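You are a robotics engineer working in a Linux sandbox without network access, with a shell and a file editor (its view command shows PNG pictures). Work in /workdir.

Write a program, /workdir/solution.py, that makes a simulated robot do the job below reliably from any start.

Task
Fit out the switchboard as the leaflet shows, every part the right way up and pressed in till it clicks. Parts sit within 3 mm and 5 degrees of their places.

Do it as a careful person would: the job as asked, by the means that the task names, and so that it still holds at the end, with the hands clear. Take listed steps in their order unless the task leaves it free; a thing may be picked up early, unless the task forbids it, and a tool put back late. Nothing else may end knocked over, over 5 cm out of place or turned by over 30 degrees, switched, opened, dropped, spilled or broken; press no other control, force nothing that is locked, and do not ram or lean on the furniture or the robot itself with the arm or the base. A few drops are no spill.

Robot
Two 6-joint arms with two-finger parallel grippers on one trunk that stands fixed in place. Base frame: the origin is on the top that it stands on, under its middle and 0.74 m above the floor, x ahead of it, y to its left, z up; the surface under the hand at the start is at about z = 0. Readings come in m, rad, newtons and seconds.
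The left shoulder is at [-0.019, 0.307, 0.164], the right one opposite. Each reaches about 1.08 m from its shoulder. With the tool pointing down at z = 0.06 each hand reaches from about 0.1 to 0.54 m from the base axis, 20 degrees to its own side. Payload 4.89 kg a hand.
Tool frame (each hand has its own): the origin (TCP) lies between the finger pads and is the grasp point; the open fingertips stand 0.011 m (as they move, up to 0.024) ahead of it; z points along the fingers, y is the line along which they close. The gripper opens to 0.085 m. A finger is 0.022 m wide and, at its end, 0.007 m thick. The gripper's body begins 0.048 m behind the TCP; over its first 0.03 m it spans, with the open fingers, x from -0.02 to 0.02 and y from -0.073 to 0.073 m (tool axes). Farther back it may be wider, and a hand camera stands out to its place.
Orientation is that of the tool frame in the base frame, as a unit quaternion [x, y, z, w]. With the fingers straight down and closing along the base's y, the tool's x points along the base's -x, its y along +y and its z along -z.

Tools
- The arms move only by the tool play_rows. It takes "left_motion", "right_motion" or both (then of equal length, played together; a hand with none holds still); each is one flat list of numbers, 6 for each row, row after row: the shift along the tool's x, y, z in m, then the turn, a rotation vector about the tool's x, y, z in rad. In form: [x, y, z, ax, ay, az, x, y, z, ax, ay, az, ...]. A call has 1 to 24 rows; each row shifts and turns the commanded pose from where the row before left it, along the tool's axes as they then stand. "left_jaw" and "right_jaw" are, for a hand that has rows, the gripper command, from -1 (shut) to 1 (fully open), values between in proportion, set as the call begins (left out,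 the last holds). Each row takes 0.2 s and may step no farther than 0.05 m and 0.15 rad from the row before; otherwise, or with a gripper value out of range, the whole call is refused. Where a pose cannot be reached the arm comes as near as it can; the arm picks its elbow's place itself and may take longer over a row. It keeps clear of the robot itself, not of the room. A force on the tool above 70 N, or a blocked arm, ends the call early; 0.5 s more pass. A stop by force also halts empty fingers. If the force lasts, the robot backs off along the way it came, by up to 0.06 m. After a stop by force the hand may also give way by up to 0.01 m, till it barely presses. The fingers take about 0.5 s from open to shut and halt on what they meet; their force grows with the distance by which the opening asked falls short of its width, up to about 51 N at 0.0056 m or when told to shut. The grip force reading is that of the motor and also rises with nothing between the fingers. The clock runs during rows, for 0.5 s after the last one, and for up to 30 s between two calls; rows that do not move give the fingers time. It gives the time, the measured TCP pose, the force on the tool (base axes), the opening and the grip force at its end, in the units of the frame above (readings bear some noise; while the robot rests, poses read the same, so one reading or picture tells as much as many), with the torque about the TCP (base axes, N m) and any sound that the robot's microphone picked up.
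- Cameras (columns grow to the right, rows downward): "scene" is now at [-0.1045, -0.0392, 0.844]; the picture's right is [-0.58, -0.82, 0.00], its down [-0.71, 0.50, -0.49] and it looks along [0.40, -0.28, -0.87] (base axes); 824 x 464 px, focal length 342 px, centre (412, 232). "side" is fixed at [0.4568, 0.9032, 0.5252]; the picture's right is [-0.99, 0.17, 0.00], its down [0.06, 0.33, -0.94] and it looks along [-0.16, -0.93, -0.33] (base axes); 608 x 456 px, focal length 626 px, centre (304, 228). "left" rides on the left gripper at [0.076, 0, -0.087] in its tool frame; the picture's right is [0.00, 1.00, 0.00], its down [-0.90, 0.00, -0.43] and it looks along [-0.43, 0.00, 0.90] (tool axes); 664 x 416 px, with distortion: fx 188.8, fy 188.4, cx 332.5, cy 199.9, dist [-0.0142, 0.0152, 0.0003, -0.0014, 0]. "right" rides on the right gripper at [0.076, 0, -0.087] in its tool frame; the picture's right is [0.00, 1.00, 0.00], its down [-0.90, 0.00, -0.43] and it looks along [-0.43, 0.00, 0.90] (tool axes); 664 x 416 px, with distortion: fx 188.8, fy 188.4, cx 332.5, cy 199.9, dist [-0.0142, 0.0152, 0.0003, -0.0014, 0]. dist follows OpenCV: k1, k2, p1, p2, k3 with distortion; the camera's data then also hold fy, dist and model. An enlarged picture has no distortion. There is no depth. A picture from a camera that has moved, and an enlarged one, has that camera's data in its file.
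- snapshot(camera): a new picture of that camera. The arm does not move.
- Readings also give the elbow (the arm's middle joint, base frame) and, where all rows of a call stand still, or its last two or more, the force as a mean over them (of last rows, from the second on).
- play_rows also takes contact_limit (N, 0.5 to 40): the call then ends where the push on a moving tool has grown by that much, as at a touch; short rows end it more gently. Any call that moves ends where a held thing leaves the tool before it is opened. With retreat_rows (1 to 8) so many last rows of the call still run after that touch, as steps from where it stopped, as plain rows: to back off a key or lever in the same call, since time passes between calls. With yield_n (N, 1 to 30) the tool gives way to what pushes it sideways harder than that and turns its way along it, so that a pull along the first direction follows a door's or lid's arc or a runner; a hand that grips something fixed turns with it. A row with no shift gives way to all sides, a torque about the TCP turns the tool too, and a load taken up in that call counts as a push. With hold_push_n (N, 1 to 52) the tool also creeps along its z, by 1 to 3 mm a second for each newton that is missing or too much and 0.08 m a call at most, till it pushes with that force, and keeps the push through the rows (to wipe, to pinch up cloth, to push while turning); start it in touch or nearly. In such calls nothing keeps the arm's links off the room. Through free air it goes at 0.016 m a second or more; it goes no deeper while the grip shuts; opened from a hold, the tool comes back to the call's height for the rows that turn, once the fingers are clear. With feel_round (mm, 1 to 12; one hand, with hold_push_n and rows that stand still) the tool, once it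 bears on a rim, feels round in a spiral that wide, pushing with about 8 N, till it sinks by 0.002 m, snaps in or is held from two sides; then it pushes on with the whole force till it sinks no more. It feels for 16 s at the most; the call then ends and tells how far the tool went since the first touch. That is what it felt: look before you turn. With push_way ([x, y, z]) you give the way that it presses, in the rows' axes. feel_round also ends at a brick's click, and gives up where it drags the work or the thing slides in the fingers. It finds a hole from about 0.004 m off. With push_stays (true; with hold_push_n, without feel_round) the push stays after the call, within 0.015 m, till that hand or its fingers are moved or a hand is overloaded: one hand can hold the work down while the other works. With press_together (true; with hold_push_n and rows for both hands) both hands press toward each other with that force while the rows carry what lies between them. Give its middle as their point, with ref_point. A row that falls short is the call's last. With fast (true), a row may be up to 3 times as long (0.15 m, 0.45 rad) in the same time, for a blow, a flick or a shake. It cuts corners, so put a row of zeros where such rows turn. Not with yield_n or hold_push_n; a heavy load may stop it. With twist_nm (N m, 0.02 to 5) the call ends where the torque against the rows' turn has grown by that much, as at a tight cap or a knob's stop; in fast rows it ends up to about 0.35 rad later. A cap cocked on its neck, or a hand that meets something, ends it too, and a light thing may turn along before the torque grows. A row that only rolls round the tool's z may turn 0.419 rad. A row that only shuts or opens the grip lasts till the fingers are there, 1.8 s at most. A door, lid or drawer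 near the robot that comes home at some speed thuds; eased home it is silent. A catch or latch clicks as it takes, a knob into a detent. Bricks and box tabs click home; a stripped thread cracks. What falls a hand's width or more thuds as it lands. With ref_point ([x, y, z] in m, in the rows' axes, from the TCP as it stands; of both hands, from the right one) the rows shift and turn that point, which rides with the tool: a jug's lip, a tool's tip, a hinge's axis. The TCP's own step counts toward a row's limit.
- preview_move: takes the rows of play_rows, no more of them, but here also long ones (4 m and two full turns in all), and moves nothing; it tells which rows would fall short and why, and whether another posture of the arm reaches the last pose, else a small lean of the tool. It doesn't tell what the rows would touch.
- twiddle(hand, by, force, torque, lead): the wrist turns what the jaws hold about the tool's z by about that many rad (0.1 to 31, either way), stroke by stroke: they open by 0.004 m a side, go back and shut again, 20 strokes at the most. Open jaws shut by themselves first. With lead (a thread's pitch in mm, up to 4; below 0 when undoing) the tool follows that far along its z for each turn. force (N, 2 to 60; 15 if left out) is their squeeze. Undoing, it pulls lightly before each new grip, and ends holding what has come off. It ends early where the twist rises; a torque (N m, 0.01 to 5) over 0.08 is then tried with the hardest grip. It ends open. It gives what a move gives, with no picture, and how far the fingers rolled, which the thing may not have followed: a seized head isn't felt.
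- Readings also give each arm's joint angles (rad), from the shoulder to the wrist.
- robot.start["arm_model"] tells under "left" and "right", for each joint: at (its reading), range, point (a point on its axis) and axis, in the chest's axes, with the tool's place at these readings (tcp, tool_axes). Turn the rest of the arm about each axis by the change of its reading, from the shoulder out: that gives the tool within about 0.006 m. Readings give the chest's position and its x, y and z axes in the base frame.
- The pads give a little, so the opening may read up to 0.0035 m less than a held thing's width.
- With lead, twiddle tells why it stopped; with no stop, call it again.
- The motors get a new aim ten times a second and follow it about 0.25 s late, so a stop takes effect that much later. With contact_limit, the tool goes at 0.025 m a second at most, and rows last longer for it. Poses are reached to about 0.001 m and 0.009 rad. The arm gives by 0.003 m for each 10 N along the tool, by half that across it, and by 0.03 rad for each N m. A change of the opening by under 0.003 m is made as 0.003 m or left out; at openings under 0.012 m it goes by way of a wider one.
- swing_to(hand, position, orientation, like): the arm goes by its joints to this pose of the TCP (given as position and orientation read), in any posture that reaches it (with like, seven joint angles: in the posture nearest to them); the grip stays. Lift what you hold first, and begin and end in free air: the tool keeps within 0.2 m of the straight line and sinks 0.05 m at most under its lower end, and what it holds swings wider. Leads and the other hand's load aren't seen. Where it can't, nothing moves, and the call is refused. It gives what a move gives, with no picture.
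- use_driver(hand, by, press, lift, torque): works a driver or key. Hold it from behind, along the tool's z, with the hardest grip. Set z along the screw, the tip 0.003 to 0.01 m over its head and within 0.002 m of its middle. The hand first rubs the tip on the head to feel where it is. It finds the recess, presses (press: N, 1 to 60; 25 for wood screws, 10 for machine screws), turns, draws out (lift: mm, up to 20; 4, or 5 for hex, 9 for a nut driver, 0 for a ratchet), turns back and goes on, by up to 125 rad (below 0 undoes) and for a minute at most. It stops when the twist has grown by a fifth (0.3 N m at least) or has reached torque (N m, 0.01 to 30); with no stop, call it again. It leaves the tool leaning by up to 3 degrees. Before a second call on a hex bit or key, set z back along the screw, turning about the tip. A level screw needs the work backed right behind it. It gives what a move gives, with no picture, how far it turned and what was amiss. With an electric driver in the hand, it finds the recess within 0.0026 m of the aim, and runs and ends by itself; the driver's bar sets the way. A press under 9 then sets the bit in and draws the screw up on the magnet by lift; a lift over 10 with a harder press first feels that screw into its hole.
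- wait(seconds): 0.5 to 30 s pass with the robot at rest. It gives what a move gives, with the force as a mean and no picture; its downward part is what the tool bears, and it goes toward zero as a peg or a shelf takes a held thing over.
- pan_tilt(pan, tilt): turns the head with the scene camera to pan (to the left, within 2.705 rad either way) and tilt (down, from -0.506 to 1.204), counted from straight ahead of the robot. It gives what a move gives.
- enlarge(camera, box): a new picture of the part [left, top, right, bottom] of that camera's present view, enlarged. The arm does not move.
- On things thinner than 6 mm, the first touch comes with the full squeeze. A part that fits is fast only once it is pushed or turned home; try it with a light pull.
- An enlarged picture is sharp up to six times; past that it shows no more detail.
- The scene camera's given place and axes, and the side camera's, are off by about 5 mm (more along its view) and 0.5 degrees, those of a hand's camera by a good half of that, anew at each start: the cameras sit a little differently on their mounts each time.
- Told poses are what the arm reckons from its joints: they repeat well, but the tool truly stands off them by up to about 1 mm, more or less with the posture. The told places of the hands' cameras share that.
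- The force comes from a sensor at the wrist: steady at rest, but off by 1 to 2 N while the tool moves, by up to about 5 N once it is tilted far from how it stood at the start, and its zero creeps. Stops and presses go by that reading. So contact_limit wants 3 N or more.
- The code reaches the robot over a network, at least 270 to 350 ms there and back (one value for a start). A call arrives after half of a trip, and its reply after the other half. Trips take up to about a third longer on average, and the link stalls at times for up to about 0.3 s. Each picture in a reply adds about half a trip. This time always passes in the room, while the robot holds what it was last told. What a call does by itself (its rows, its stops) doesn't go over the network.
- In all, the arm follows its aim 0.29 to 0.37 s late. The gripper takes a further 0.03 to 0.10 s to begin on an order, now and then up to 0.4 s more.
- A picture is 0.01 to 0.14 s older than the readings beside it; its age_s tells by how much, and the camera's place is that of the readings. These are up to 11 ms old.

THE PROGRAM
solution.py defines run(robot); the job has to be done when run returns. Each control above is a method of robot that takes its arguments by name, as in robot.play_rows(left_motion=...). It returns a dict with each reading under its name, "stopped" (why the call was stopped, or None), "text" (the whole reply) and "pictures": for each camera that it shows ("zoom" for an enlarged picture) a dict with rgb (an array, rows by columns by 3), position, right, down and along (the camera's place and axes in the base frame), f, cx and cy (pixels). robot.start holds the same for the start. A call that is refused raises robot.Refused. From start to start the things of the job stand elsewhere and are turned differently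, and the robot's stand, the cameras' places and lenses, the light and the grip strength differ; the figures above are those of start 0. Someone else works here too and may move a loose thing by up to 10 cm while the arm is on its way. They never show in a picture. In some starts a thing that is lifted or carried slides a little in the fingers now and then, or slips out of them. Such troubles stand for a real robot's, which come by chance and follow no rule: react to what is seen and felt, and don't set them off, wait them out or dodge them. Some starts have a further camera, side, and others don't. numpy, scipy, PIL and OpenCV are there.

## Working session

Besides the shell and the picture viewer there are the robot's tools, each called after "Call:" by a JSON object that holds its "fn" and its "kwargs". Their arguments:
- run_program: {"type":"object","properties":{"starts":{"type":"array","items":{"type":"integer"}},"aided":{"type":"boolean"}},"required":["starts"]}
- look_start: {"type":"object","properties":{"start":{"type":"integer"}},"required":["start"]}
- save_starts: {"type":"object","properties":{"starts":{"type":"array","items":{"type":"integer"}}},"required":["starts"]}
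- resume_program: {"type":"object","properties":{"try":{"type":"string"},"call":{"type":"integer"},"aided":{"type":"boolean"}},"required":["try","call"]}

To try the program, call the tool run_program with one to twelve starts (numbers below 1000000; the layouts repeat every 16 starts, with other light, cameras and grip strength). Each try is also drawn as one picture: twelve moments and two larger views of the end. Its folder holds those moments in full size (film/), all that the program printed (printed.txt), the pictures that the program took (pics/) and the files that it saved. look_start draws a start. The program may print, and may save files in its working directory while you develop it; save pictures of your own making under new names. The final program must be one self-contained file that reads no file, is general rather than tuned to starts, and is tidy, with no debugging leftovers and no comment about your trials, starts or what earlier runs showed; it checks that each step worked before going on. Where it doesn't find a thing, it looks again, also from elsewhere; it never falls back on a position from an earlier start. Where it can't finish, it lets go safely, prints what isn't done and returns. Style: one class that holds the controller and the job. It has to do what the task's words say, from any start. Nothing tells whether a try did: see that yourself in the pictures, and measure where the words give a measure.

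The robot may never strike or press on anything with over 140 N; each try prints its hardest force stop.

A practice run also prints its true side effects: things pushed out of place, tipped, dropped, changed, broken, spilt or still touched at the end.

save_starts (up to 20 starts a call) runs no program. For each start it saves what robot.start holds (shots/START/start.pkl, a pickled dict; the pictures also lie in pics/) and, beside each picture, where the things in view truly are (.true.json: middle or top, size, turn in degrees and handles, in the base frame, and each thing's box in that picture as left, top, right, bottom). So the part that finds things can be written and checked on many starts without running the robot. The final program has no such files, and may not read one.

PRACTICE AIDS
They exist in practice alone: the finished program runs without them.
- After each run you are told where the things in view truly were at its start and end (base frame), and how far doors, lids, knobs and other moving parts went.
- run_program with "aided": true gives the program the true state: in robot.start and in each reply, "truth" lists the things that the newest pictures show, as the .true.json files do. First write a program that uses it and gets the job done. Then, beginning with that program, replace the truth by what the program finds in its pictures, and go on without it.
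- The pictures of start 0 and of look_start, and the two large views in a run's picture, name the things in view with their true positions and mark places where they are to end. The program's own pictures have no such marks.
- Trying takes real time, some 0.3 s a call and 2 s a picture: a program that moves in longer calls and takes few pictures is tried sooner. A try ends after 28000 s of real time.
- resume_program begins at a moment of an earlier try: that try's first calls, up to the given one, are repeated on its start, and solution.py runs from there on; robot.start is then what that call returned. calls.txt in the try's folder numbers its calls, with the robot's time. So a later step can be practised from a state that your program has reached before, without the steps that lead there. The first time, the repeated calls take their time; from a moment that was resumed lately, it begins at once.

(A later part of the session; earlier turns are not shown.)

```bash
cd /workdir; mkdir -p tmp; cat > mont.py <<'E'
import sys
from PIL import Image
def mont(files,out,cols=2,scale=1.0):
    ims=[Image.open(f).convert('RGB') if isinstance(f,str) else Image.fromarray(f) for f in files]
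    ims=[i.resize((int(i.width*scale),int(i.height*scale)),Image.LANCZOS) for i in ims]
    w=max(i.width for i in ims);h=max(i.height for i in ims)
    rows=(len(ims)+cols-1)//cols
    M=Image.new('RGB',(w*cols,h*rows))
    for k,i in enumerate(ims): M.paste(i,((k%cols)*w,(k//cols)*h))
    M.save(out)
if __name__=='__main__':
    mont(sys.argv[4:],sys.argv[1],int(sys.argv[2]),float(sys.argv[3]))
E
python3 mont.py tmp/a.png 2 1 shots/{0,1,2,3,4,5,6,7}/pics/000_scene.png
python3 mont.py tmp/b.png 2 1 shots/{8,9,10,11,12,13,14,15}/pics/000_scene.png
python3 - <<'E'
import pickle,json,glob
for s in range(16):
    st=pickle.load(open(f'shots/{s}/start.pkl','rb'))
    print('==',s,st['left_position'],st['right_position'],st['left_orientation'],st['right_orientation'],st['head pan, tilt'],st['chest position'],st['pictures']['scene']['position'], [round(p['f']) for p in st['pictures'].values()])
    T={}
    for f in glob.glob(f'shots/{s}/pics/*.true.json'):
        for t in json.load(open(f))['things']:
            T[tuple(t['centre'])]=t
    for t in sorted(T.values(),key=lambda t:t['centre'][1]): print('   ',t['name'],t['centre'],t['size'],t['yaw'],t['tilt'])
E
```

```text
== 0 [0.5538, -0.0905, 0.2667] [0.167, -0.8074, 0.3199] [0.0, 1.0, 0.0, 0.0] [0.0, 1.0, 0.0, 0.0] [-0.614, 1.054] [-0.0001, -0.0, 0.1641] [-0.1045 -0.0392  0.844 ] [342, 189, 189, 626]
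    socket module [0.283, -0.899, 0.015] [0.044, 0.045, 0.03] -123.0 0
    power switch module [0.202, -0.82, 0.017] [0.022, 0.045, 0.034] -76.0 0
    socket module [0.141, -0.744, 0.015] [0.044, 0.045, 0.03] -120.0 0
    rocker switch module [0.221, -0.738, 0.017] [0.022, 0.045, 0.034] -107.0 0
    cover plate [0.344, -0.688, 0.006] [0.252, 0.152, 0.012] -91.0 0
    power switch module [0.188, -0.684, 0.017] [0.022, 0.045, 0.034] -95.0 0
    rocker switch module [0.197, -0.628, 0.017] [0.022, 0.045, 0.034] -63.0 0
    pilot lamp module [0.121, -0.626, 0.016] [0.022, 0.045, 0.032] -66.0 0
    rocker switch module [0.213, -0.243, 0.017] [0.022, 0.045, 0.034] -90.0 0
    charging port module [0.138, -0.194, 0.015] [0.022, 0.045, 0.03] -74.0 0
    grid frame [0.339, -0.131, 0.007] [0.24, 0.14, 0.014] -87.0 0
    rocker switch module [0.141, -0.127, 0.017] [0.022, 0.045, 0.034] -95.0 0
    rocker switch module [0.205, -0.089, 0.017] [0.022, 0.045, 0.034] -114.0 0
    bell push module [0.139, -0.085, 0.017] [0.022, 0.045, 0.034] -80.0 0
    fan regulator module [0.121, -0.007, 0.02] [0.044, 0.045, 0.04] -86.0 0
    dimmer module [0.167, 0.064, 0.02] [0.044, 0.045, 0.04] -90.0 0
== 1 [0.3845, -0.0549, 0.3252] [0.3501, -0.8987, 0.3238] [0.001, 1.0, 0.0, 0.0] [0.0, 1.0, 0.0, 0.0] [-0.929, 1.089] [-0.0002, -0.0001, 0.164] [-0.1208 -0.0524  0.8417] [278, 189, 189, 523]
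    socket module [0.197, -0.859, 0.015] [0.044, 0.045, 0.03] -113.0 0
    power switch module [0.293, -0.838, 0.017] [0.022, 0.045, 0.034] -74.0 0
    socket module [0.085, -0.806, 0.015] [0.044, 0.045, 0.03] -123.0 0
    rocker switch module [0.114, -0.695, 0.017] [0.022, 0.045, 0.034] -97.0 0
    power switch module [0.183, -0.693, 0.017] [0.022, 0.045, 0.034] -88.0 0
    cover plate [0.346, -0.672, 0.006] [0.252, 0.152, 0.012] -89.0 0
    pilot lamp module [0.11, -0.586, 0.016] [0.022, 0.045, 0.032] -99.0 0
    rocker switch module [0.175, -0.585, 0.017] [0.022, 0.045, 0.034] -76.0 0
    rocker switch module [0.205, -0.233, 0.017] [0.022, 0.045, 0.034] -103.0 0
    charging port module [0.134, -0.209, 0.015] [0.022, 0.045, 0.03] -60.0 0
    rocker switch module [0.196, -0.143, 0.017] [0.022, 0.045, 0.034] -81.0 0
    grid frame [0.328, -0.124, 0.007] [0.24, 0.14, 0.014] -93.0 0
    rocker switch module [0.12, -0.11, 0.017] [0.022, 0.045, 0.034] -115.0 0
    bell push module [0.141, -0.03, 0.017] [0.022, 0.045, 0.034] -90.0 0
    fan regulator module [0.091, 0.028, 0.02] [0.044, 0.045, 0.04] -86.0 0
    dimmer module [0.229, 0.058, 0.02] [0.044, 0.045, 0.04] -87.0 0
== 2 [0.4724, -0.046, 0.2793] [0.35, -0.9002, 0.3347] [0.0, 1.0, 0.0, 0.0] [0.0, 1.0, 0.001, 0.001] [-0.712, 1.101] [-0.0001, 0.0001, 0.1638] [-0.1112 -0.0421  0.8408] [351, 189, 189, 531]
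    socket module [0.172, -0.898, 0.015] [0.044, 0.045, 0.03] -66.0 0
    socket module [0.295, -0.876, 0.015] [0.044, 0.045, 0.03] -105.0 0
    power switch module [0.162, -0.745, 0.017] [0.022, 0.045, 0.034] -63.0 0
    power switch module [0.214, -0.686, 0.017] [0.022, 0.045, 0.034] -85.0 0
    rocker switch module [0.15, -0.672, 0.017] [0.022, 0.045, 0.034] -97.0 0
    cover plate [0.37, -0.667, 0.006] [0.252, 0.152, 0.012] -82.0 0
    rocker switch module [0.212, -0.608, 0.017] [0.022, 0.045, 0.034] -53.0 0
    pilot lamp module [0.089, -0.541, 0.016] [0.022, 0.045, 0.032] -80.0 0
    charging port module [0.137, -0.23, 0.015] [0.022, 0.045, 0.03] -66.0 0
    rocker switch module [0.2, -0.177, 0.017] [0.022, 0.045, 0.034] -95.0 0
    rocker switch module [0.225, -0.137, 0.017] [0.022, 0.045, 0.034] -87.0 0
    grid frame [0.359, -0.117, 0.007] [0.24, 0.14, 0.014] -82.0 0
    bell push module [0.142, -0.089, 0.017] [0.022, 0.045, 0.034] -127.0 0
    rocker switch module [0.208, -0.055, 0.017] [0.022, 0.045, 0.034] -58.0 0
    dimmer module [0.296, 0.058, 0.02] [0.044, 0.045, 0.04] -104.0 0
    fan regulator module [0.165, 0.07, 0.02] [0.044, 0.045, 0.04] -115.0 0
== 3 [0.3845, -0.0536, 0.3604] [0.6534, -0.2811, 0.271] [0.001, 1.0, -0.001, 0.0] [-0.002, 1.0, 0.0, 0.0] [-0.848, 1.068] [0.0, 0.0, 0.164] [-0.1156 -0.0502  0.8432] [349, 189, 189, 513]
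    socket module [0.245, -0.869, 0.015] [0.044, 0.045, 0.03] -84.0 0
    socket module [0.131, -0.832, 0.015] [0.044, 0.045, 0.03] -123.0 0
    power switch module [0.204, -0.795, 0.017] [0.022, 0.045, 0.034] -85.0 0
    rocker switch module [0.174, -0.741, 0.017] [0.022, 0.045, 0.034] -71.0 0
    cover plate [0.338, -0.682, 0.006] [0.252, 0.152, 0.012] -88.0 0
    pilot lamp module [0.115, -0.646, 0.016] [0.022, 0.045, 0.032] -103.0 0
    rocker switch module [0.203, -0.615, 0.017] [0.022, 0.045, 0.034] -53.0 0
    power switch module [0.12, -0.573, 0.017] [0.022, 0.045, 0.034] -107.0 0
    rocker switch module [0.143, -0.324, 0.017] [0.022, 0.045, 0.034] -90.0 0
    charging port module [0.144, -0.24, 0.015] [0.022, 0.045, 0.03] -72.0 0
    rocker switch module [0.099, -0.172, 0.017] [0.022, 0.045, 0.034] -66.0 0
    rocker switch module [0.174, -0.122, 0.017] [0.022, 0.045, 0.034] -103.0 0
    grid frame [0.325, -0.11, 0.007] [0.24, 0.14, 0.014] -88.0 0
    bell push module [0.142, -0.012, 0.017] [0.022, 0.045, 0.034] -77.0 0
    fan regulator module [0.089, 0.051, 0.02] [0.044, 0.045, 0.04] -107.0 0
    dimmer module [0.255, 0.107, 0.02] [0.044, 0.045, 0.04] -112.0 0
== 4 [0.4741, -0.0053, 0.2986] [0.3507, -0.8887, 0.3264] [0.001, 1.0, 0.0, 0.001] [0.0, 1.0, 0.0, 0.0] [-0.661, 0.962] [0.0, 0.0001, 0.164] [-0.1016 -0.0455  0.8506] [286, 189, 189, 488]
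    socket module [0.279, -0.889, 0.015] [0.044, 0.045, 0.03] -100.0 0
    socket module [0.076, -0.856, 0.015] [0.044, 0.045, 0.03] -84.0 0
    power switch module [0.229, -0.832, 0.017] [0.022, 0.045, 0.034] -98.0 0
    cover plate [0.423, -0.781, 0.006] [0.252, 0.152, 0.012] -86.0 0
    rocker switch module [0.131, -0.775, 0.017] [0.022, 0.045, 0.034] -102.0 0
    power switch module [0.258, -0.759, 0.017] [0.022, 0.045, 0.034] -102.0 0
    pilot lamp module [0.093, -0.681, 0.016] [0.022, 0.045, 0.032] -98.0 0
    rocker switch module [0.167, -0.672, 0.017] [0.022, 0.045, 0.034] -56.0 0
    charging port module [0.116, -0.292, 0.015] [0.022, 0.045, 0.03] -85.0 0
    rocker switch module [0.205, -0.283, 0.017] [0.022, 0.045, 0.034] -75.0 0
    grid frame [0.334, -0.214, 0.007] [0.24, 0.14, 0.014] -85.0 0
    rocker switch module [0.151, -0.212, 0.017] [0.022, 0.045, 0.034] -112.0 0
    rocker switch module [0.212, -0.14, 0.017] [0.022, 0.045, 0.034] -110.0 0
    bell push module [0.114, -0.125, 0.017] [0.022, 0.045, 0.034] -52.0 0
    fan regulator module [0.134, -0.023, 0.02] [0.044, 0.045, 0.04] -108.0 0
    dimmer module [0.242, -0.019, 0.02] [0.044, 0.045, 0.04] -57.0 0
== 5 [0.4752, -0.0111, 0.2925] [0.3509, -0.8914, 0.3278] [-0.001, 1.0, 0.0, 0.001] [0.0, 1.0, -0.001, 0.001] [-0.913, 1.096] [0.0002, -0.0, 0.164] [-0.1203 -0.0514  0.8412] [334, 189, 189, 554]
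    socket module [0.215, -0.904, 0.015] [0.044, 0.045, 0.03] -75.0 0
    socket module [0.294, -0.898, 0.015] [0.044, 0.045, 0.03] -92.0 0
    power switch module [0.193, -0.792, 0.017] [0.022, 0.045, 0.034] -109.0 0
    rocker switch module [0.118, -0.756, 0.017] [0.022, 0.045, 0.034] -98.0 0
    power switch module [0.203, -0.725, 0.017] [0.022, 0.045, 0.034] -107.0 0
    cover plate [0.349, -0.679, 0.006] [0.252, 0.152, 0.012] -82.0 0
    pilot lamp module [0.149, -0.649, 0.016] [0.022, 0.045, 0.032] -95.0 0
    rocker switch module [0.088, -0.557, 0.017] [0.022, 0.045, 0.034] -56.0 0
    rocker switch module [0.165, -0.332, 0.017] [0.022, 0.045, 0.034] -84.0 0
    charging port module [0.132, -0.209, 0.015] [0.022, 0.045, 0.03] -113.0 0
    rocker switch module [0.16, -0.14, 0.017] [0.022, 0.045, 0.034] -104.0 0
    grid frame [0.342, -0.123, 0.007] [0.24, 0.14, 0.014] -83.0 0
    rocker switch module [0.082, -0.12, 0.017] [0.022, 0.045, 0.034] -61.0 0
    bell push module [0.18, -0.003, 0.017] [0.022, 0.045, 0.034] -90.0 0
    dimmer module [0.279, 0.05, 0.02] [0.044, 0.045, 0.04] -90.0 0
    fan regulator module [0.141, 0.066, 0.02] [0.044, 0.045, 0.04] -111.0 0
== 6 [0.5608, -0.0092, 0.3081] [0.3507, -0.8908, 0.3475] [0.001, 1.0, -0.001, 0.001] [0.0, 1.0, -0.001, 0.002] [-0.681, 1.147] [0.0001, 0.0, 0.164] [-0.1124 -0.0385  0.838 ] [305, 189, 189, 626]
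    socket module [0.254, -0.862, 0.015] [0.044, 0.045, 0.03] -120.0 0
    socket module [0.14, -0.784, 0.015] [0.044, 0.045, 0.03] -108.0 0
    rocker switch module [0.221, -0.743, 0.017] [0.022, 0.045, 0.034] -77.0 0
    power switch module [0.225, -0.7, 0.017] [0.022, 0.045, 0.034] -94.0 0
    power switch module [0.147, -0.699, 0.017] [0.022, 0.045, 0.034] -102.0 0
    cover plate [0.343, -0.685, 0.006] [0.252, 0.152, 0.012] -90.0 0
    pilot lamp module [0.14, -0.611, 0.016] [0.022, 0.045, 0.032] -114.0 0
    rocker switch module [0.163, -0.526, 0.017] [0.022, 0.045, 0.034] -89.0 0
    rocker switch module [0.105, -0.271, 0.017] [0.022, 0.045, 0.034] -123.0 0
    rocker switch module [0.212, -0.194, 0.017] [0.022, 0.045, 0.034] -90.0 0
    charging port module [0.151, -0.142, 0.015] [0.022, 0.045, 0.03] -101.0 0
    grid frame [0.329, -0.138, 0.007] [0.24, 0.14, 0.014] -88.0 0
    rocker switch module [0.121, -0.07, 0.017] [0.022, 0.045, 0.034] -94.0 0
    bell push module [0.134, -0.01, 0.017] [0.022, 0.045, 0.034] -98.0 0
    fan regulator module [0.09, 0.05, 0.02] [0.044, 0.045, 0.04] -96.0 0
    dimmer module [0.203, 0.058, 0.02] [0.044, 0.045, 0.04] -102.0 0
== 7 [0.553, -0.0957, 0.2803] [0.3502, -0.8931, 0.3019] [0.001, 1.0, 0.0, 0.0] [0.0, 1.0, 0.0, 0.0] [-0.731, 1.119] [0.0001, -0.0001, 0.164] [-0.1129 -0.0422  0.8398] [285, 189, 189, 529]
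    socket module [0.275, -0.955, 0.015] [0.044, 0.045, 0.03] -64.0 0
    socket module [0.163, -0.919, 0.015] [0.044, 0.045, 0.03] -91.0 0
    power switch module [0.156, -0.862, 0.017] [0.022, 0.045, 0.034] -110.0 0
    rocker switch module [0.148, -0.777, 0.017] [0.022, 0.045, 0.034] -107.0 0
    cover plate [0.368, -0.736, 0.006] [0.252, 0.152, 0.012] -86.0 0
    power switch module [0.24, -0.723, 0.017] [0.022, 0.045, 0.034] -67.0 0
    pilot lamp module [0.119, -0.636, 0.016] [0.022, 0.045, 0.032] -95.0 0
    rocker switch module [0.099, -0.54, 0.017] [0.022, 0.045, 0.034] -80.0 0
    rocker switch module [0.209, -0.228, 0.017] [0.022, 0.045, 0.034] -119.0 0
    charging port module [0.121, -0.222, 0.015] [0.022, 0.045, 0.03] -110.0 0
    rocker switch module [0.144, -0.166, 0.017] [0.022, 0.045, 0.034] -97.0 0
    grid frame [0.357, -0.164, 0.007] [0.24, 0.14, 0.014] -77.0 0
    rocker switch module [0.188, -0.118, 0.017] [0.022, 0.045, 0.034] -85.0 0
    bell push module [0.194, -0.063, 0.017] [0.022, 0.045, 0.034] -87.0 0
    fan regulator module [0.096, -0.042, 0.02] [0.044, 0.045, 0.04] -57.0 0
    dimmer module [0.198, -0.004, 0.02] [0.044, 0.045, 0.04] -81.0 0
== 8 [0.4733, -0.0384, 0.2632] [0.35, -0.8965, 0.2711] [0.0, 1.0, 0.0, 0.0] [0.0, 1.0, 0.001, 0.0] [-0.895, 1.079] [0.0001, -0.0003, 0.164] [-0.1185 -0.0517  0.8424] [342, 189, 189, 492]
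    socket module [0.284, -0.966, 0.015] [0.044, 0.045, 0.03] -95.0 0
    socket module [0.214, -0.949, 0.015] [0.044, 0.045, 0.03] -102.0 0
    power switch module [0.123, -0.9, 0.017] [0.022, 0.045, 0.034] -64.0 0
    power switch module [0.174, -0.799, 0.017] [0.022, 0.045, 0.034] -82.0 0
    cover plate [0.343, -0.785, 0.006] [0.252, 0.152, 0.012] -90.0 0
    pilot lamp module [0.224, -0.735, 0.016] [0.022, 0.045, 0.032] -124.0 0
    rocker switch module [0.094, -0.716, 0.017] [0.022, 0.045, 0.034] -89.0 0
    rocker switch module [0.161, -0.664, 0.017] [0.022, 0.045, 0.034] -75.0 0
    rocker switch module [0.159, -0.317, 0.017] [0.022, 0.045, 0.034] -76.0 0
    rocker switch module [0.222, -0.246, 0.017] [0.022, 0.045, 0.034] -103.0 0
    charging port module [0.136, -0.24, 0.015] [0.022, 0.045, 0.03] -99.0 0
    grid frame [0.362, -0.216, 0.007] [0.24, 0.14, 0.014] -91.0 0
    fan regulator module [0.073, -0.16, 0.02] [0.044, 0.045, 0.04] -118.0 0
    rocker switch module [0.179, -0.153, 0.017] [0.022, 0.045, 0.034] -104.0 0
    bell push module [0.201, -0.079, 0.017] [0.022, 0.045, 0.034] -111.0 0
    dimmer module [0.182, -0.008, 0.02] [0.044, 0.045, 0.04] -124.0 0
== 9 [0.3883, -0.0073, 0.3642] [0.3506, -0.8925, 0.2789] [0.0, 1.0, 0.0, 0.0] [0.0, 1.0, 0.0, 0.0] [-0.62, 1.094] [-0.0001, -0.0, 0.164] [-0.107  -0.0378  0.8413] [341, 189, 189, 492]
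    socket module [0.199, -0.994, 0.015] [0.044, 0.045, 0.03] -87.0 0
    power switch module [0.193, -0.931, 0.017] [0.022, 0.045, 0.034] -119.0 0
    socket module [0.076, -0.93, 0.015] [0.044, 0.045, 0.03] -122.0 0
    rocker switch module [0.12, -0.806, 0.017] [0.022, 0.045, 0.034] -93.0 0
    cover plate [0.335, -0.788, 0.006] [0.252, 0.152, 0.012] -92.0 0
    power switch module [0.178, -0.732, 0.017] [0.022, 0.045, 0.034] -120.0 0
    pilot lamp module [0.112, -0.68, 0.016] [0.022, 0.045, 0.032] -92.0 0
    rocker switch module [0.123, -0.581, 0.017] [0.022, 0.045, 0.034] -111.0 0
    rocker switch module [0.208, -0.334, 0.017] [0.022, 0.045, 0.034] -69.0 0
    charging port module [0.107, -0.266, 0.015] [0.022, 0.045, 0.03] -92.0 0
    rocker switch module [0.211, -0.231, 0.017] [0.022, 0.045, 0.034] -116.0 0
    grid frame [0.33, -0.228, 0.007] [0.24, 0.14, 0.014] -93.0 0
    rocker switch module [0.172, -0.175, 0.017] [0.022, 0.045, 0.034] -63.0 0
    bell push module [0.149, -0.122, 0.017] [0.022, 0.045, 0.034] -88.0 0
    fan regulator module [0.163, -0.029, 0.02] [0.044, 0.045, 0.04] -112.0 0
    dimmer module [0.244, 0.004, 0.02] [0.044, 0.045, 0.04] -104.0 0
== 10 [0.3837, -0.0616, 0.3113] [0.3183, -0.7908, 0.272] [-0.001, 1.0, 0.0, 0.0] [0.0, 1.0, -0.001, 0.0] [-0.801, 1.114] [0.0, -0.0, 0.1641] [-0.1157 -0.0457  0.8401] [348, 189, 189, 626]
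    socket module [0.296, -0.855, 0.015] [0.044, 0.045, 0.03] -89.0 0
    socket module [0.195, -0.853, 0.015] [0.044, 0.045, 0.03] -113.0 0
    power switch module [0.108, -0.795, 0.017] [0.022, 0.045, 0.034] -114.0 0
    cover plate [0.343, -0.685, 0.006] [0.252, 0.152, 0.012] -90.0 0
    power switch module [0.18, -0.675, 0.017] [0.022, 0.045, 0.034] -125.0 0
    rocker switch module [0.106, -0.669, 0.017] [0.022, 0.045, 0.034] -93.0 0
    rocker switch module [0.226, -0.596, 0.017] [0.022, 0.045, 0.034] -119.0 0
    pilot lamp module [0.13, -0.59, 0.016] [0.022, 0.045, 0.032] -92.0 0
    charging port module [0.145, -0.258, 0.015] [0.022, 0.045, 0.03] -112.0 0
    rocker switch module [0.21, -0.186, 0.017] [0.022, 0.045, 0.034] -71.0 0
    rocker switch module [0.147, -0.126, 0.017] [0.022, 0.045, 0.034] -76.0 0
    grid frame [0.344, -0.114, 0.007] [0.24, 0.14, 0.014] -90.0 0
    rocker switch module [0.218, -0.1, 0.017] [0.022, 0.045, 0.034] -78.0 0
    fan regulator module [0.099, -0.021, 0.02] [0.044, 0.045, 0.04] -69.0 0
    bell push module [0.202, 0.003, 0.017] [0.022, 0.045, 0.034] -111.0 0
    dimmer module [0.19, 0.092, 0.02] [0.044, 0.045, 0.04] -102.0 0
== 11 [0.5608, -0.0142, 0.3373] [0.3507, -0.8933, 0.3253] [0.0, 1.0, 0.0, 0.0] [0.0, 1.0, -0.002, 0.002] [-0.761, 1.114] [0.0, -0.0, 0.164] [-0.1138 -0.044   0.8401] [324, 189, 189, 626]
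    socket module [0.234, -0.849, 0.015] [0.044, 0.045, 0.03] -115.0 0
    socket module [0.14, -0.777, 0.015] [0.044, 0.045, 0.03] -71.0 0
    power switch module [0.113, -0.716, 0.017] [0.022, 0.045, 0.034] -76.0 0
    cover plate [0.343, -0.673, 0.006] [0.252, 0.152, 0.012] -90.0 0
    rocker switch module [0.221, -0.643, 0.017] [0.022, 0.045, 0.034] -105.0 0
    power switch module [0.11, -0.63, 0.017] [0.022, 0.045, 0.034] -82.0 0
    rocker switch module [0.172, -0.572, 0.017] [0.022, 0.045, 0.034] -63.0 0
    pilot lamp module [0.094, -0.538, 0.016] [0.022, 0.045, 0.032] -64.0 0
    rocker switch module [0.199, -0.237, 0.017] [0.022, 0.045, 0.034] -85.0 0
    charging port module [0.102, -0.2, 0.015] [0.022, 0.045, 0.03] -107.0 0
    rocker switch module [0.14, -0.137, 0.017] [0.022, 0.045, 0.034] -75.0 0
    grid frame [0.333, -0.112, 0.007] [0.24, 0.14, 0.014] -88.0 0
    rocker switch module [0.18, -0.074, 0.017] [0.022, 0.045, 0.034] -99.0 0
    bell push module [0.107, -0.056, 0.017] [0.022, 0.045, 0.034] -84.0 0
    fan regulator module [0.139, 0.018, 0.02] [0.044, 0.045, 0.04] -81.0 0
    dimmer module [0.222, 0.083, 0.02] [0.044, 0.045, 0.04] -70.0 0
== 12 [0.5585, -0.0547, 0.3036] [0.3499, -0.8978, 0.3576] [0.0, 1.0, 0.0, 0.0] [0.0, 1.0, 0.001, 0.0] [-0.639, 1.045] [-0.0, 0.0, 0.1641] [-0.1051 -0.0409  0.8446] [302, 189, 189, 540]
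    socket module [0.185, -0.894, 0.015] [0.044, 0.045, 0.03] -115.0 0
    socket module [0.285, -0.892, 0.015] [0.044, 0.045, 0.03] -115.0 0
    power switch module [0.181, -0.824, 0.017] [0.022, 0.045, 0.034] -78.0 0
    rocker switch module [0.1, -0.746, 0.017] [0.022, 0.045, 0.034] -87.0 0
    power switch module [0.1, -0.683, 0.017] [0.022, 0.045, 0.034] -117.0 0
    cover plate [0.367, -0.673, 0.006] [0.252, 0.152, 0.012] -91.0 0
    rocker switch module [0.209, -0.618, 0.017] [0.022, 0.045, 0.034] -116.0 0
    pilot lamp module [0.151, -0.552, 0.016] [0.022, 0.045, 0.032] -93.0 0
    rocker switch module [0.144, -0.266, 0.017] [0.022, 0.045, 0.034] -70.0 0
    rocker switch module [0.187, -0.218, 0.017] [0.022, 0.045, 0.034] -85.0 0
    charging port module [0.108, -0.175, 0.015] [0.022, 0.045, 0.03] -115.0 0
    grid frame [0.363, -0.11, 0.007] [0.24, 0.14, 0.014] -89.0 0
    rocker switch module [0.167, -0.082, 0.017] [0.022, 0.045, 0.034] -94.0 0
    fan regulator module [0.145, -0.013, 0.02] [0.044, 0.045, 0.04] -81.0 0
    bell push module [0.225, 0.008, 0.017] [0.022, 0.045, 0.034] -92.0 0
    dimmer module [0.257, 0.065, 0.02] [0.044, 0.045, 0.04] -115.0 0
== 13 [0.4677, -0.0815, 0.3286] [0.6534, -0.2821, 0.272] [0.0, 1.0, 0.0, 0.001] [0.0, 1.0, -0.001, 0.001] [-0.686, 1.096] [0.0001, -0.0001, 0.1641] [-0.1097 -0.0413  0.8413] [353, 189, 189, 595]
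    socket module [0.105, -0.882, 0.015] [0.044, 0.045, 0.03] -68.0 0
    socket module [0.202, -0.867, 0.015] [0.044, 0.045, 0.03] -94.0 0
    power switch module [0.157, -0.741, 0.017] [0.022, 0.045, 0.034] -68.0 0
    power switch module [0.169, -0.695, 0.017] [0.022, 0.045, 0.034] -91.0 0
    cover plate [0.339, -0.692, 0.006] [0.252, 0.152, 0.012] -90.0 0
    rocker switch module [0.145, -0.642, 0.017] [0.022, 0.045, 0.034] -106.0 0
    rocker switch module [0.187, -0.577, 0.017] [0.022, 0.045, 0.034] -81.0 0
    pilot lamp module [0.118, -0.525, 0.016] [0.022, 0.045, 0.032] -74.0 0
    rocker switch module [0.114, -0.277, 0.017] [0.022, 0.045, 0.034] -92.0 0
    charging port module [0.147, -0.196, 0.015] [0.022, 0.045, 0.03] -75.0 0
    rocker switch module [0.147, -0.112, 0.017] [0.022, 0.045, 0.034] -108.0 0
    grid frame [0.336, -0.108, 0.007] [0.24, 0.14, 0.014] -93.0 0
    rocker switch module [0.215, -0.093, 0.017] [0.022, 0.045, 0.034] -102.0 0
    bell push module [0.084, -0.055, 0.017] [0.022, 0.045, 0.034] -66.0 0
    fan regulator module [0.119, 0.032, 0.02] [0.044, 0.045, 0.04] -81.0 0
    dimmer module [0.239, 0.09, 0.02] [0.044, 0.045, 0.04] -91.0 0
== 14 [0.3883, -0.0053, 0.3495] [0.3492, -0.9042, 0.3186] [0.0, 1.0, 0.0, 0.0] [0.0, 1.0, -0.001, 0.0] [-0.888, 1.117] [-0.0, -0.0, 0.1641] [-0.12   -0.0493  0.8399] [315, 189, 189, 551]
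    socket module [0.197, -0.901, 0.015] [0.044, 0.045, 0.03] -123.0 0
    power switch module [0.205, -0.807, 0.017] [0.022, 0.045, 0.034] -75.0 0
    socket module [0.1, -0.78, 0.015] [0.044, 0.045, 0.03] -116.0 0
    cover plate [0.343, -0.735, 0.006] [0.252, 0.152, 0.012] -90.0 0
    rocker switch module [0.108, -0.718, 0.017] [0.022, 0.045, 0.034] -91.0 0
    power switch module [0.205, -0.708, 0.017] [0.022, 0.045, 0.034] -66.0 0
    rocker switch module [0.136, -0.619, 0.017] [0.022, 0.045, 0.034] -106.0 0
    pilot lamp module [0.108, -0.559, 0.016] [0.022, 0.045, 0.032] -106.0 0
    rocker switch module [0.206, -0.285, 0.017] [0.022, 0.045, 0.034] -65.0 0
    charging port module [0.219, -0.206, 0.015] [0.022, 0.045, 0.03] -107.0 0
    grid frame [0.339, -0.159, 0.007] [0.24, 0.14, 0.014] -88.0 0
    rocker switch module [0.211, -0.155, 0.017] [0.022, 0.045, 0.034] -103.0 0
    fan regulator module [0.083, -0.11, 0.02] [0.044, 0.045, 0.04] -89.0 0
    rocker switch module [0.158, -0.108, 0.017] [0.022, 0.045, 0.034] -92.0 0
    bell push module [0.164, -0.065, 0.017] [0.022, 0.045, 0.034] -77.0 0
    dimmer module [0.281, 0.038, 0.02] [0.044, 0.045, 0.04] -110.0 0
== 15 [0.3859, -0.0391, 0.3483] [0.1735, -0.8146, 0.3008] [0.001, 1.0, 0.0, -0.001] [0.0, 1.0, 0.0, 0.0] [-0.881, 1.148] [-0.0001, 0.0001, 0.1642] [-0.1211 -0.0472  0.8379] [335, 189, 189, 533]
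    socket module [0.287, -0.888, 0.015] [0.044, 0.045, 0.03] -94.0 0
    socket module [0.197, -0.871, 0.015] [0.044, 0.045, 0.03] -79.0 0
    power switch module [0.128, -0.806, 0.017] [0.022, 0.045, 0.034] -76.0 0
    rocker switch module [0.122, -0.687, 0.017] [0.022, 0.045, 0.034] -79.0 0
    power switch module [0.187, -0.682, 0.017] [0.022, 0.045, 0.034] -113.0 0
    cover plate [0.339, -0.674, 0.006] [0.252, 0.152, 0.012] -90.0 0
    rocker switch module [0.213, -0.627, 0.017] [0.022, 0.045, 0.034] -117.0 0
    pilot lamp module [0.133, -0.563, 0.016] [0.022, 0.045, 0.032] -107.0 0
    rocker switch module [0.097, -0.265, 0.017] [0.022, 0.045, 0.034] -67.0 0
    charging port module [0.142, -0.144, 0.015] [0.022, 0.045, 0.03] -64.0 0
    rocker switch module [0.211, -0.142, 0.017] [0.022, 0.045, 0.034] -100.0 0
    grid frame [0.322, -0.124, 0.007] [0.24, 0.14, 0.014] -91.0 0
    bell push module [0.131, -0.078, 0.017] [0.022, 0.045, 0.034] -106.0 0
    rocker switch module [0.144, -0.027, 0.017] [0.022, 0.045, 0.034] -87.0 0
    fan regulator module [0.168, 0.05, 0.02] [0.044, 0.045, 0.04] -86.0 0
    dimmer module [0.242, 0.054, 0.02] [0.044, 0.045, 0.04] -122.0 0
```

View /workdir/tmp/a.png

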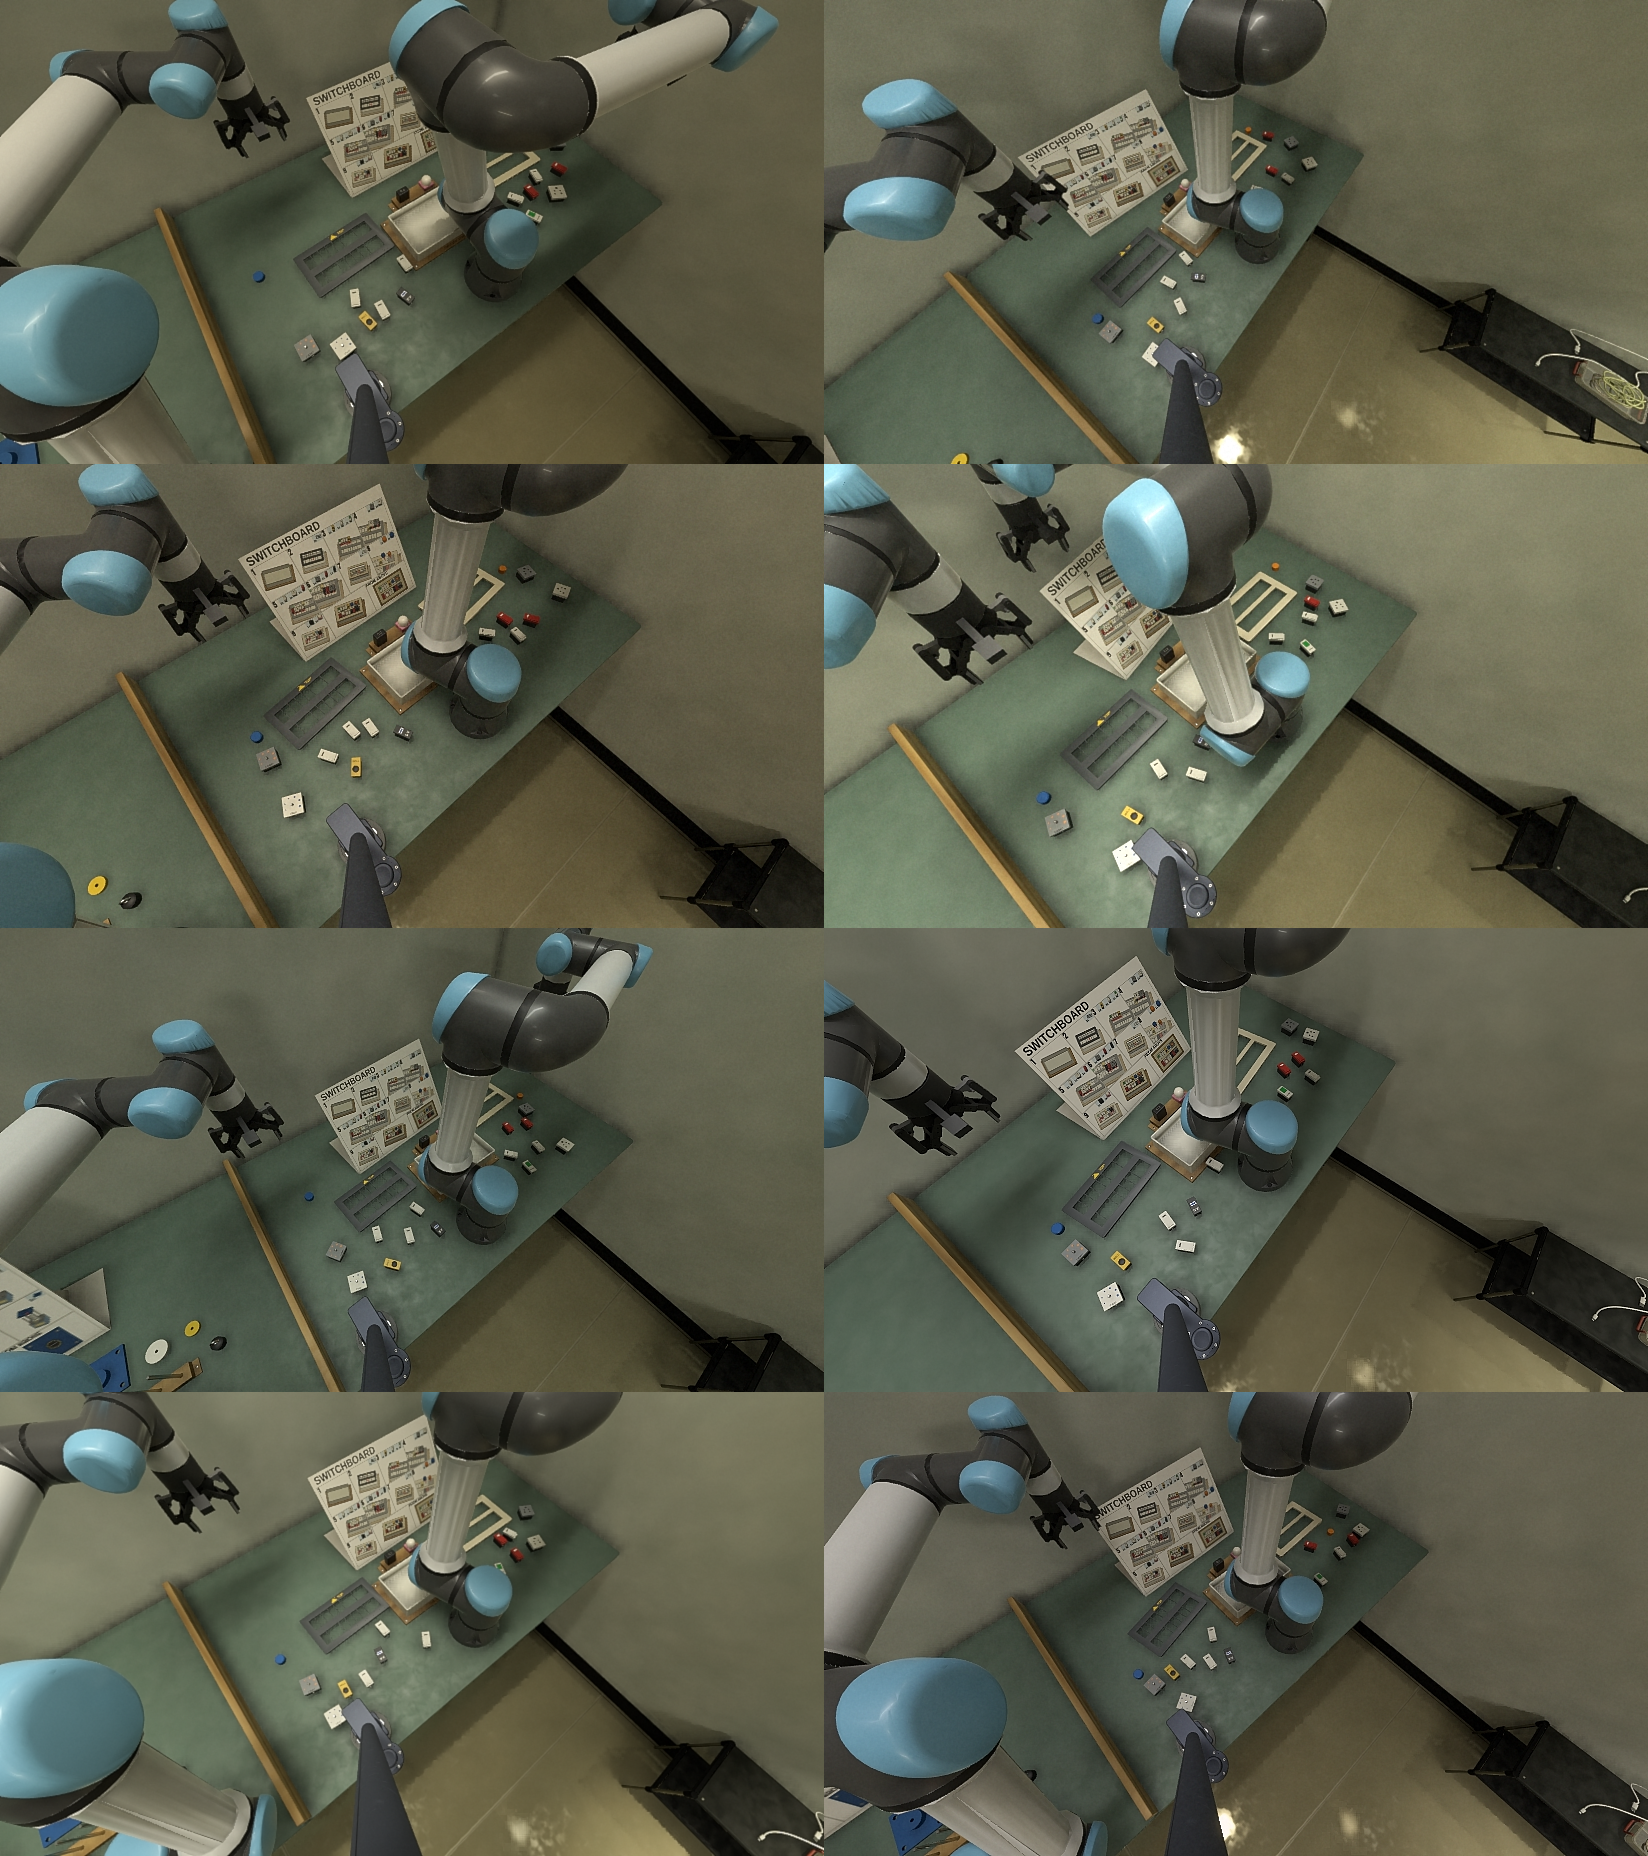

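View /workdir/tmp/b.png

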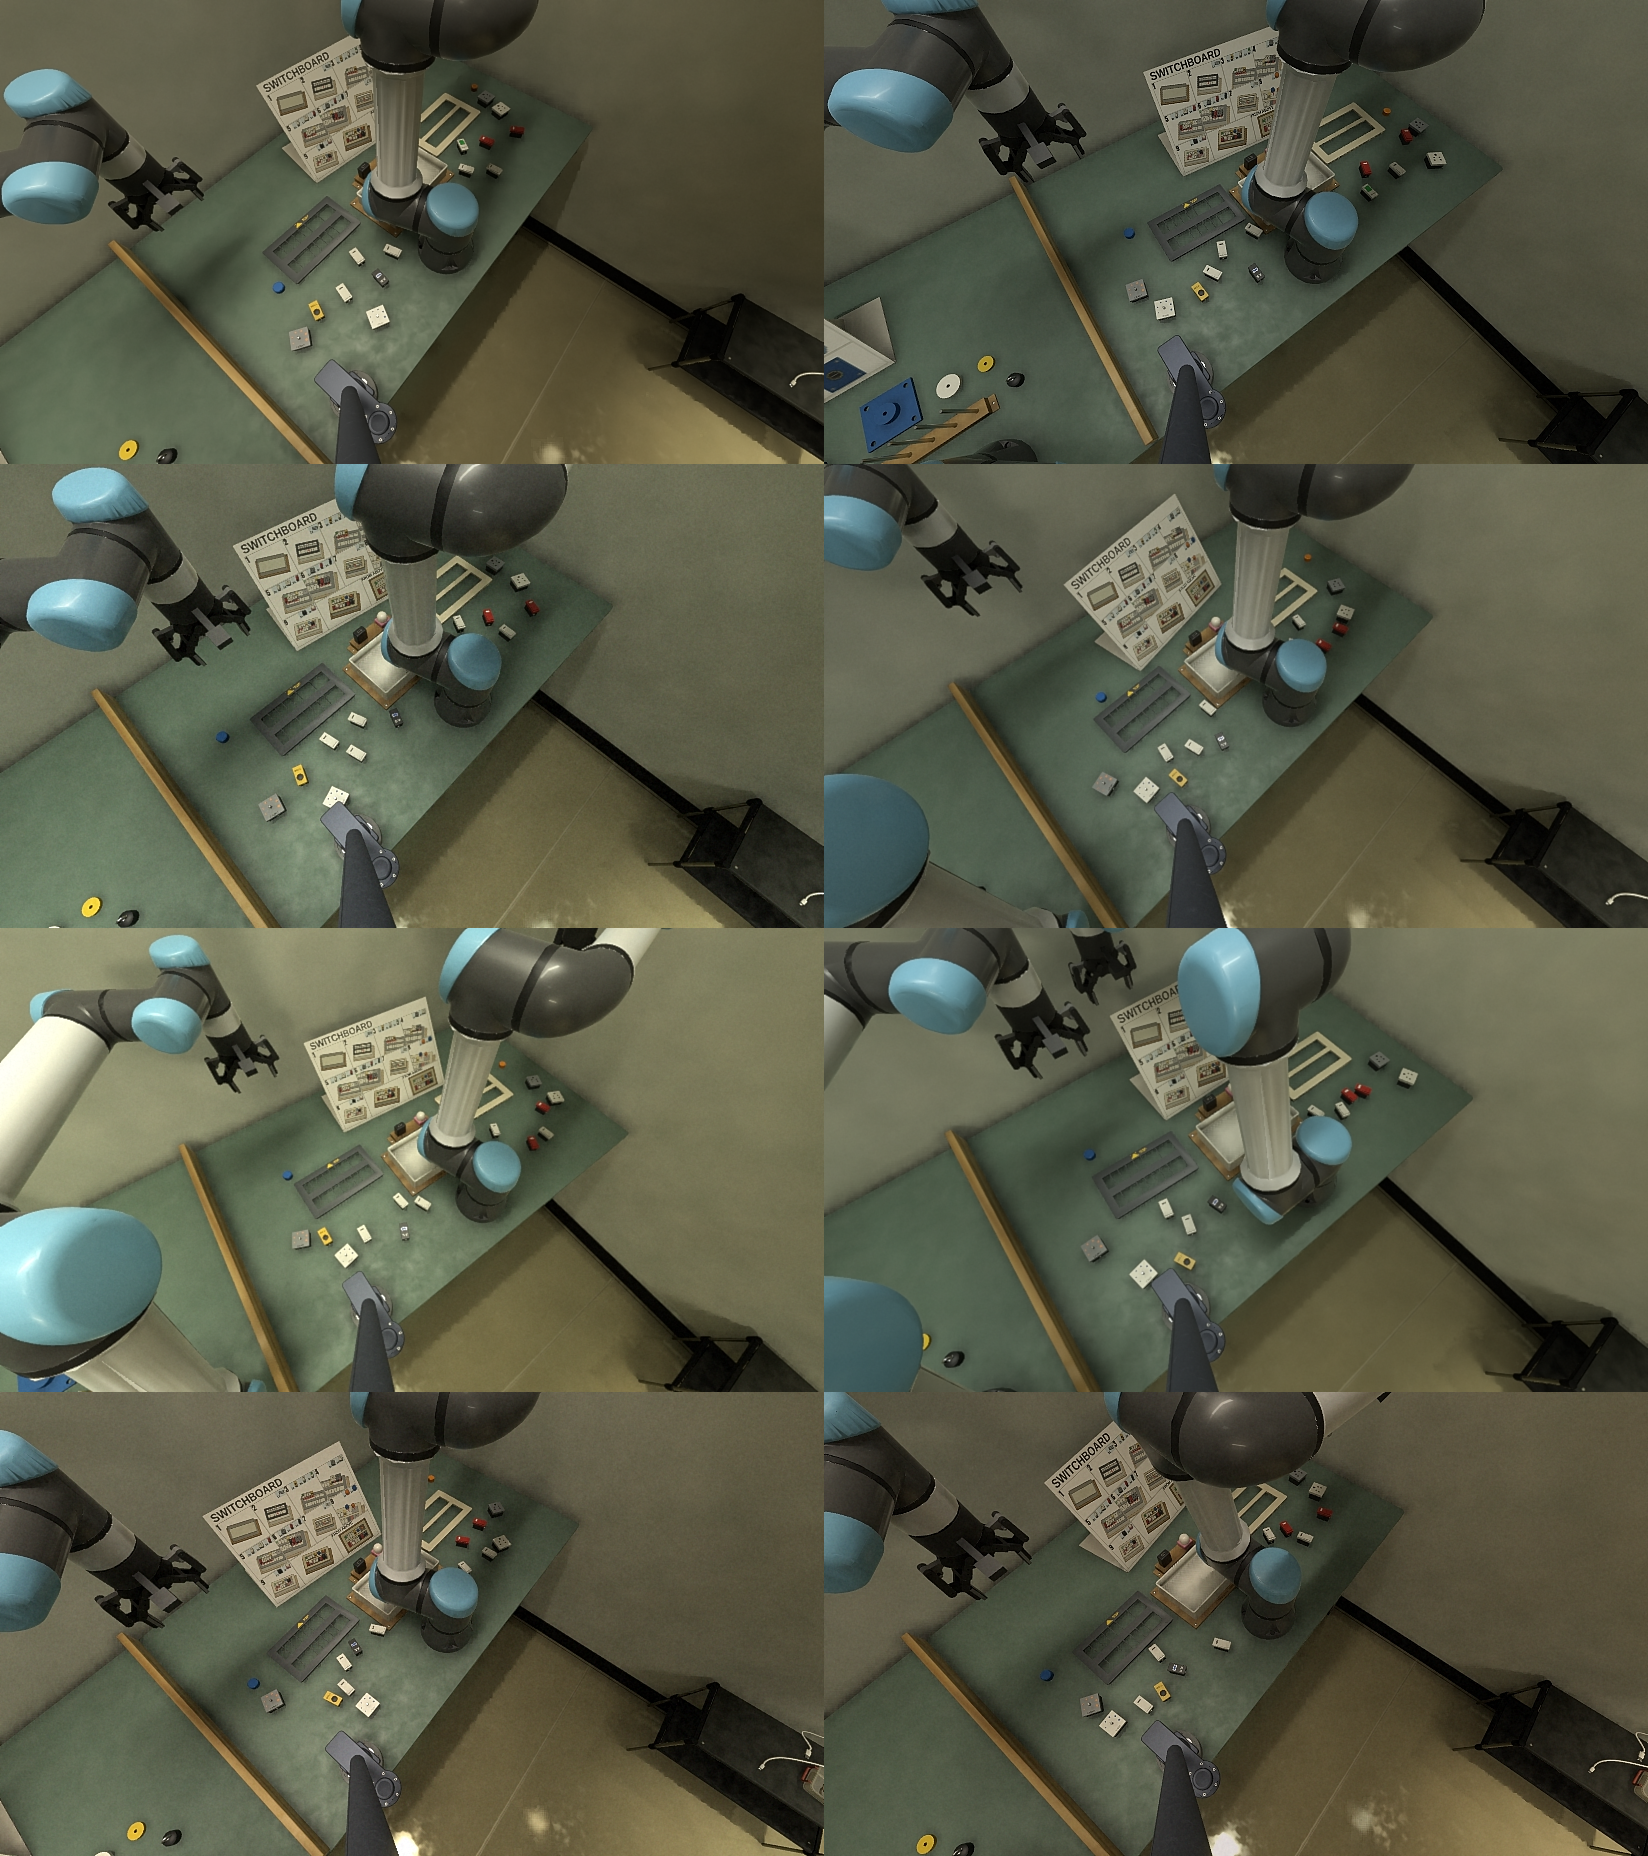

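```bash
cd /workdir; cat > solution.py <<'E'
import numpy as np
from PIL import Image
def run(robot):
    print(robot.start.get('truth'))
    boxes=[[235,15,420,200],[235,40,330,130],[290,15,400,110],[260,110,350,200],[330,70,420,170]]
    for i,b in enumerate(boxes):
        r=robot.enlarge(camera='scene',box=b)
        print({k:(v.shape if hasattr(v,'shape') and v.ndim>1 else v) for k,v in r['pictures']['zoom'].items()})
        print(r.keys(), r['text'])
        Image.fromarray(r['pictures']['zoom']['rgb']).save(f'z{i}.png')
E
```

```text
(no output)
```

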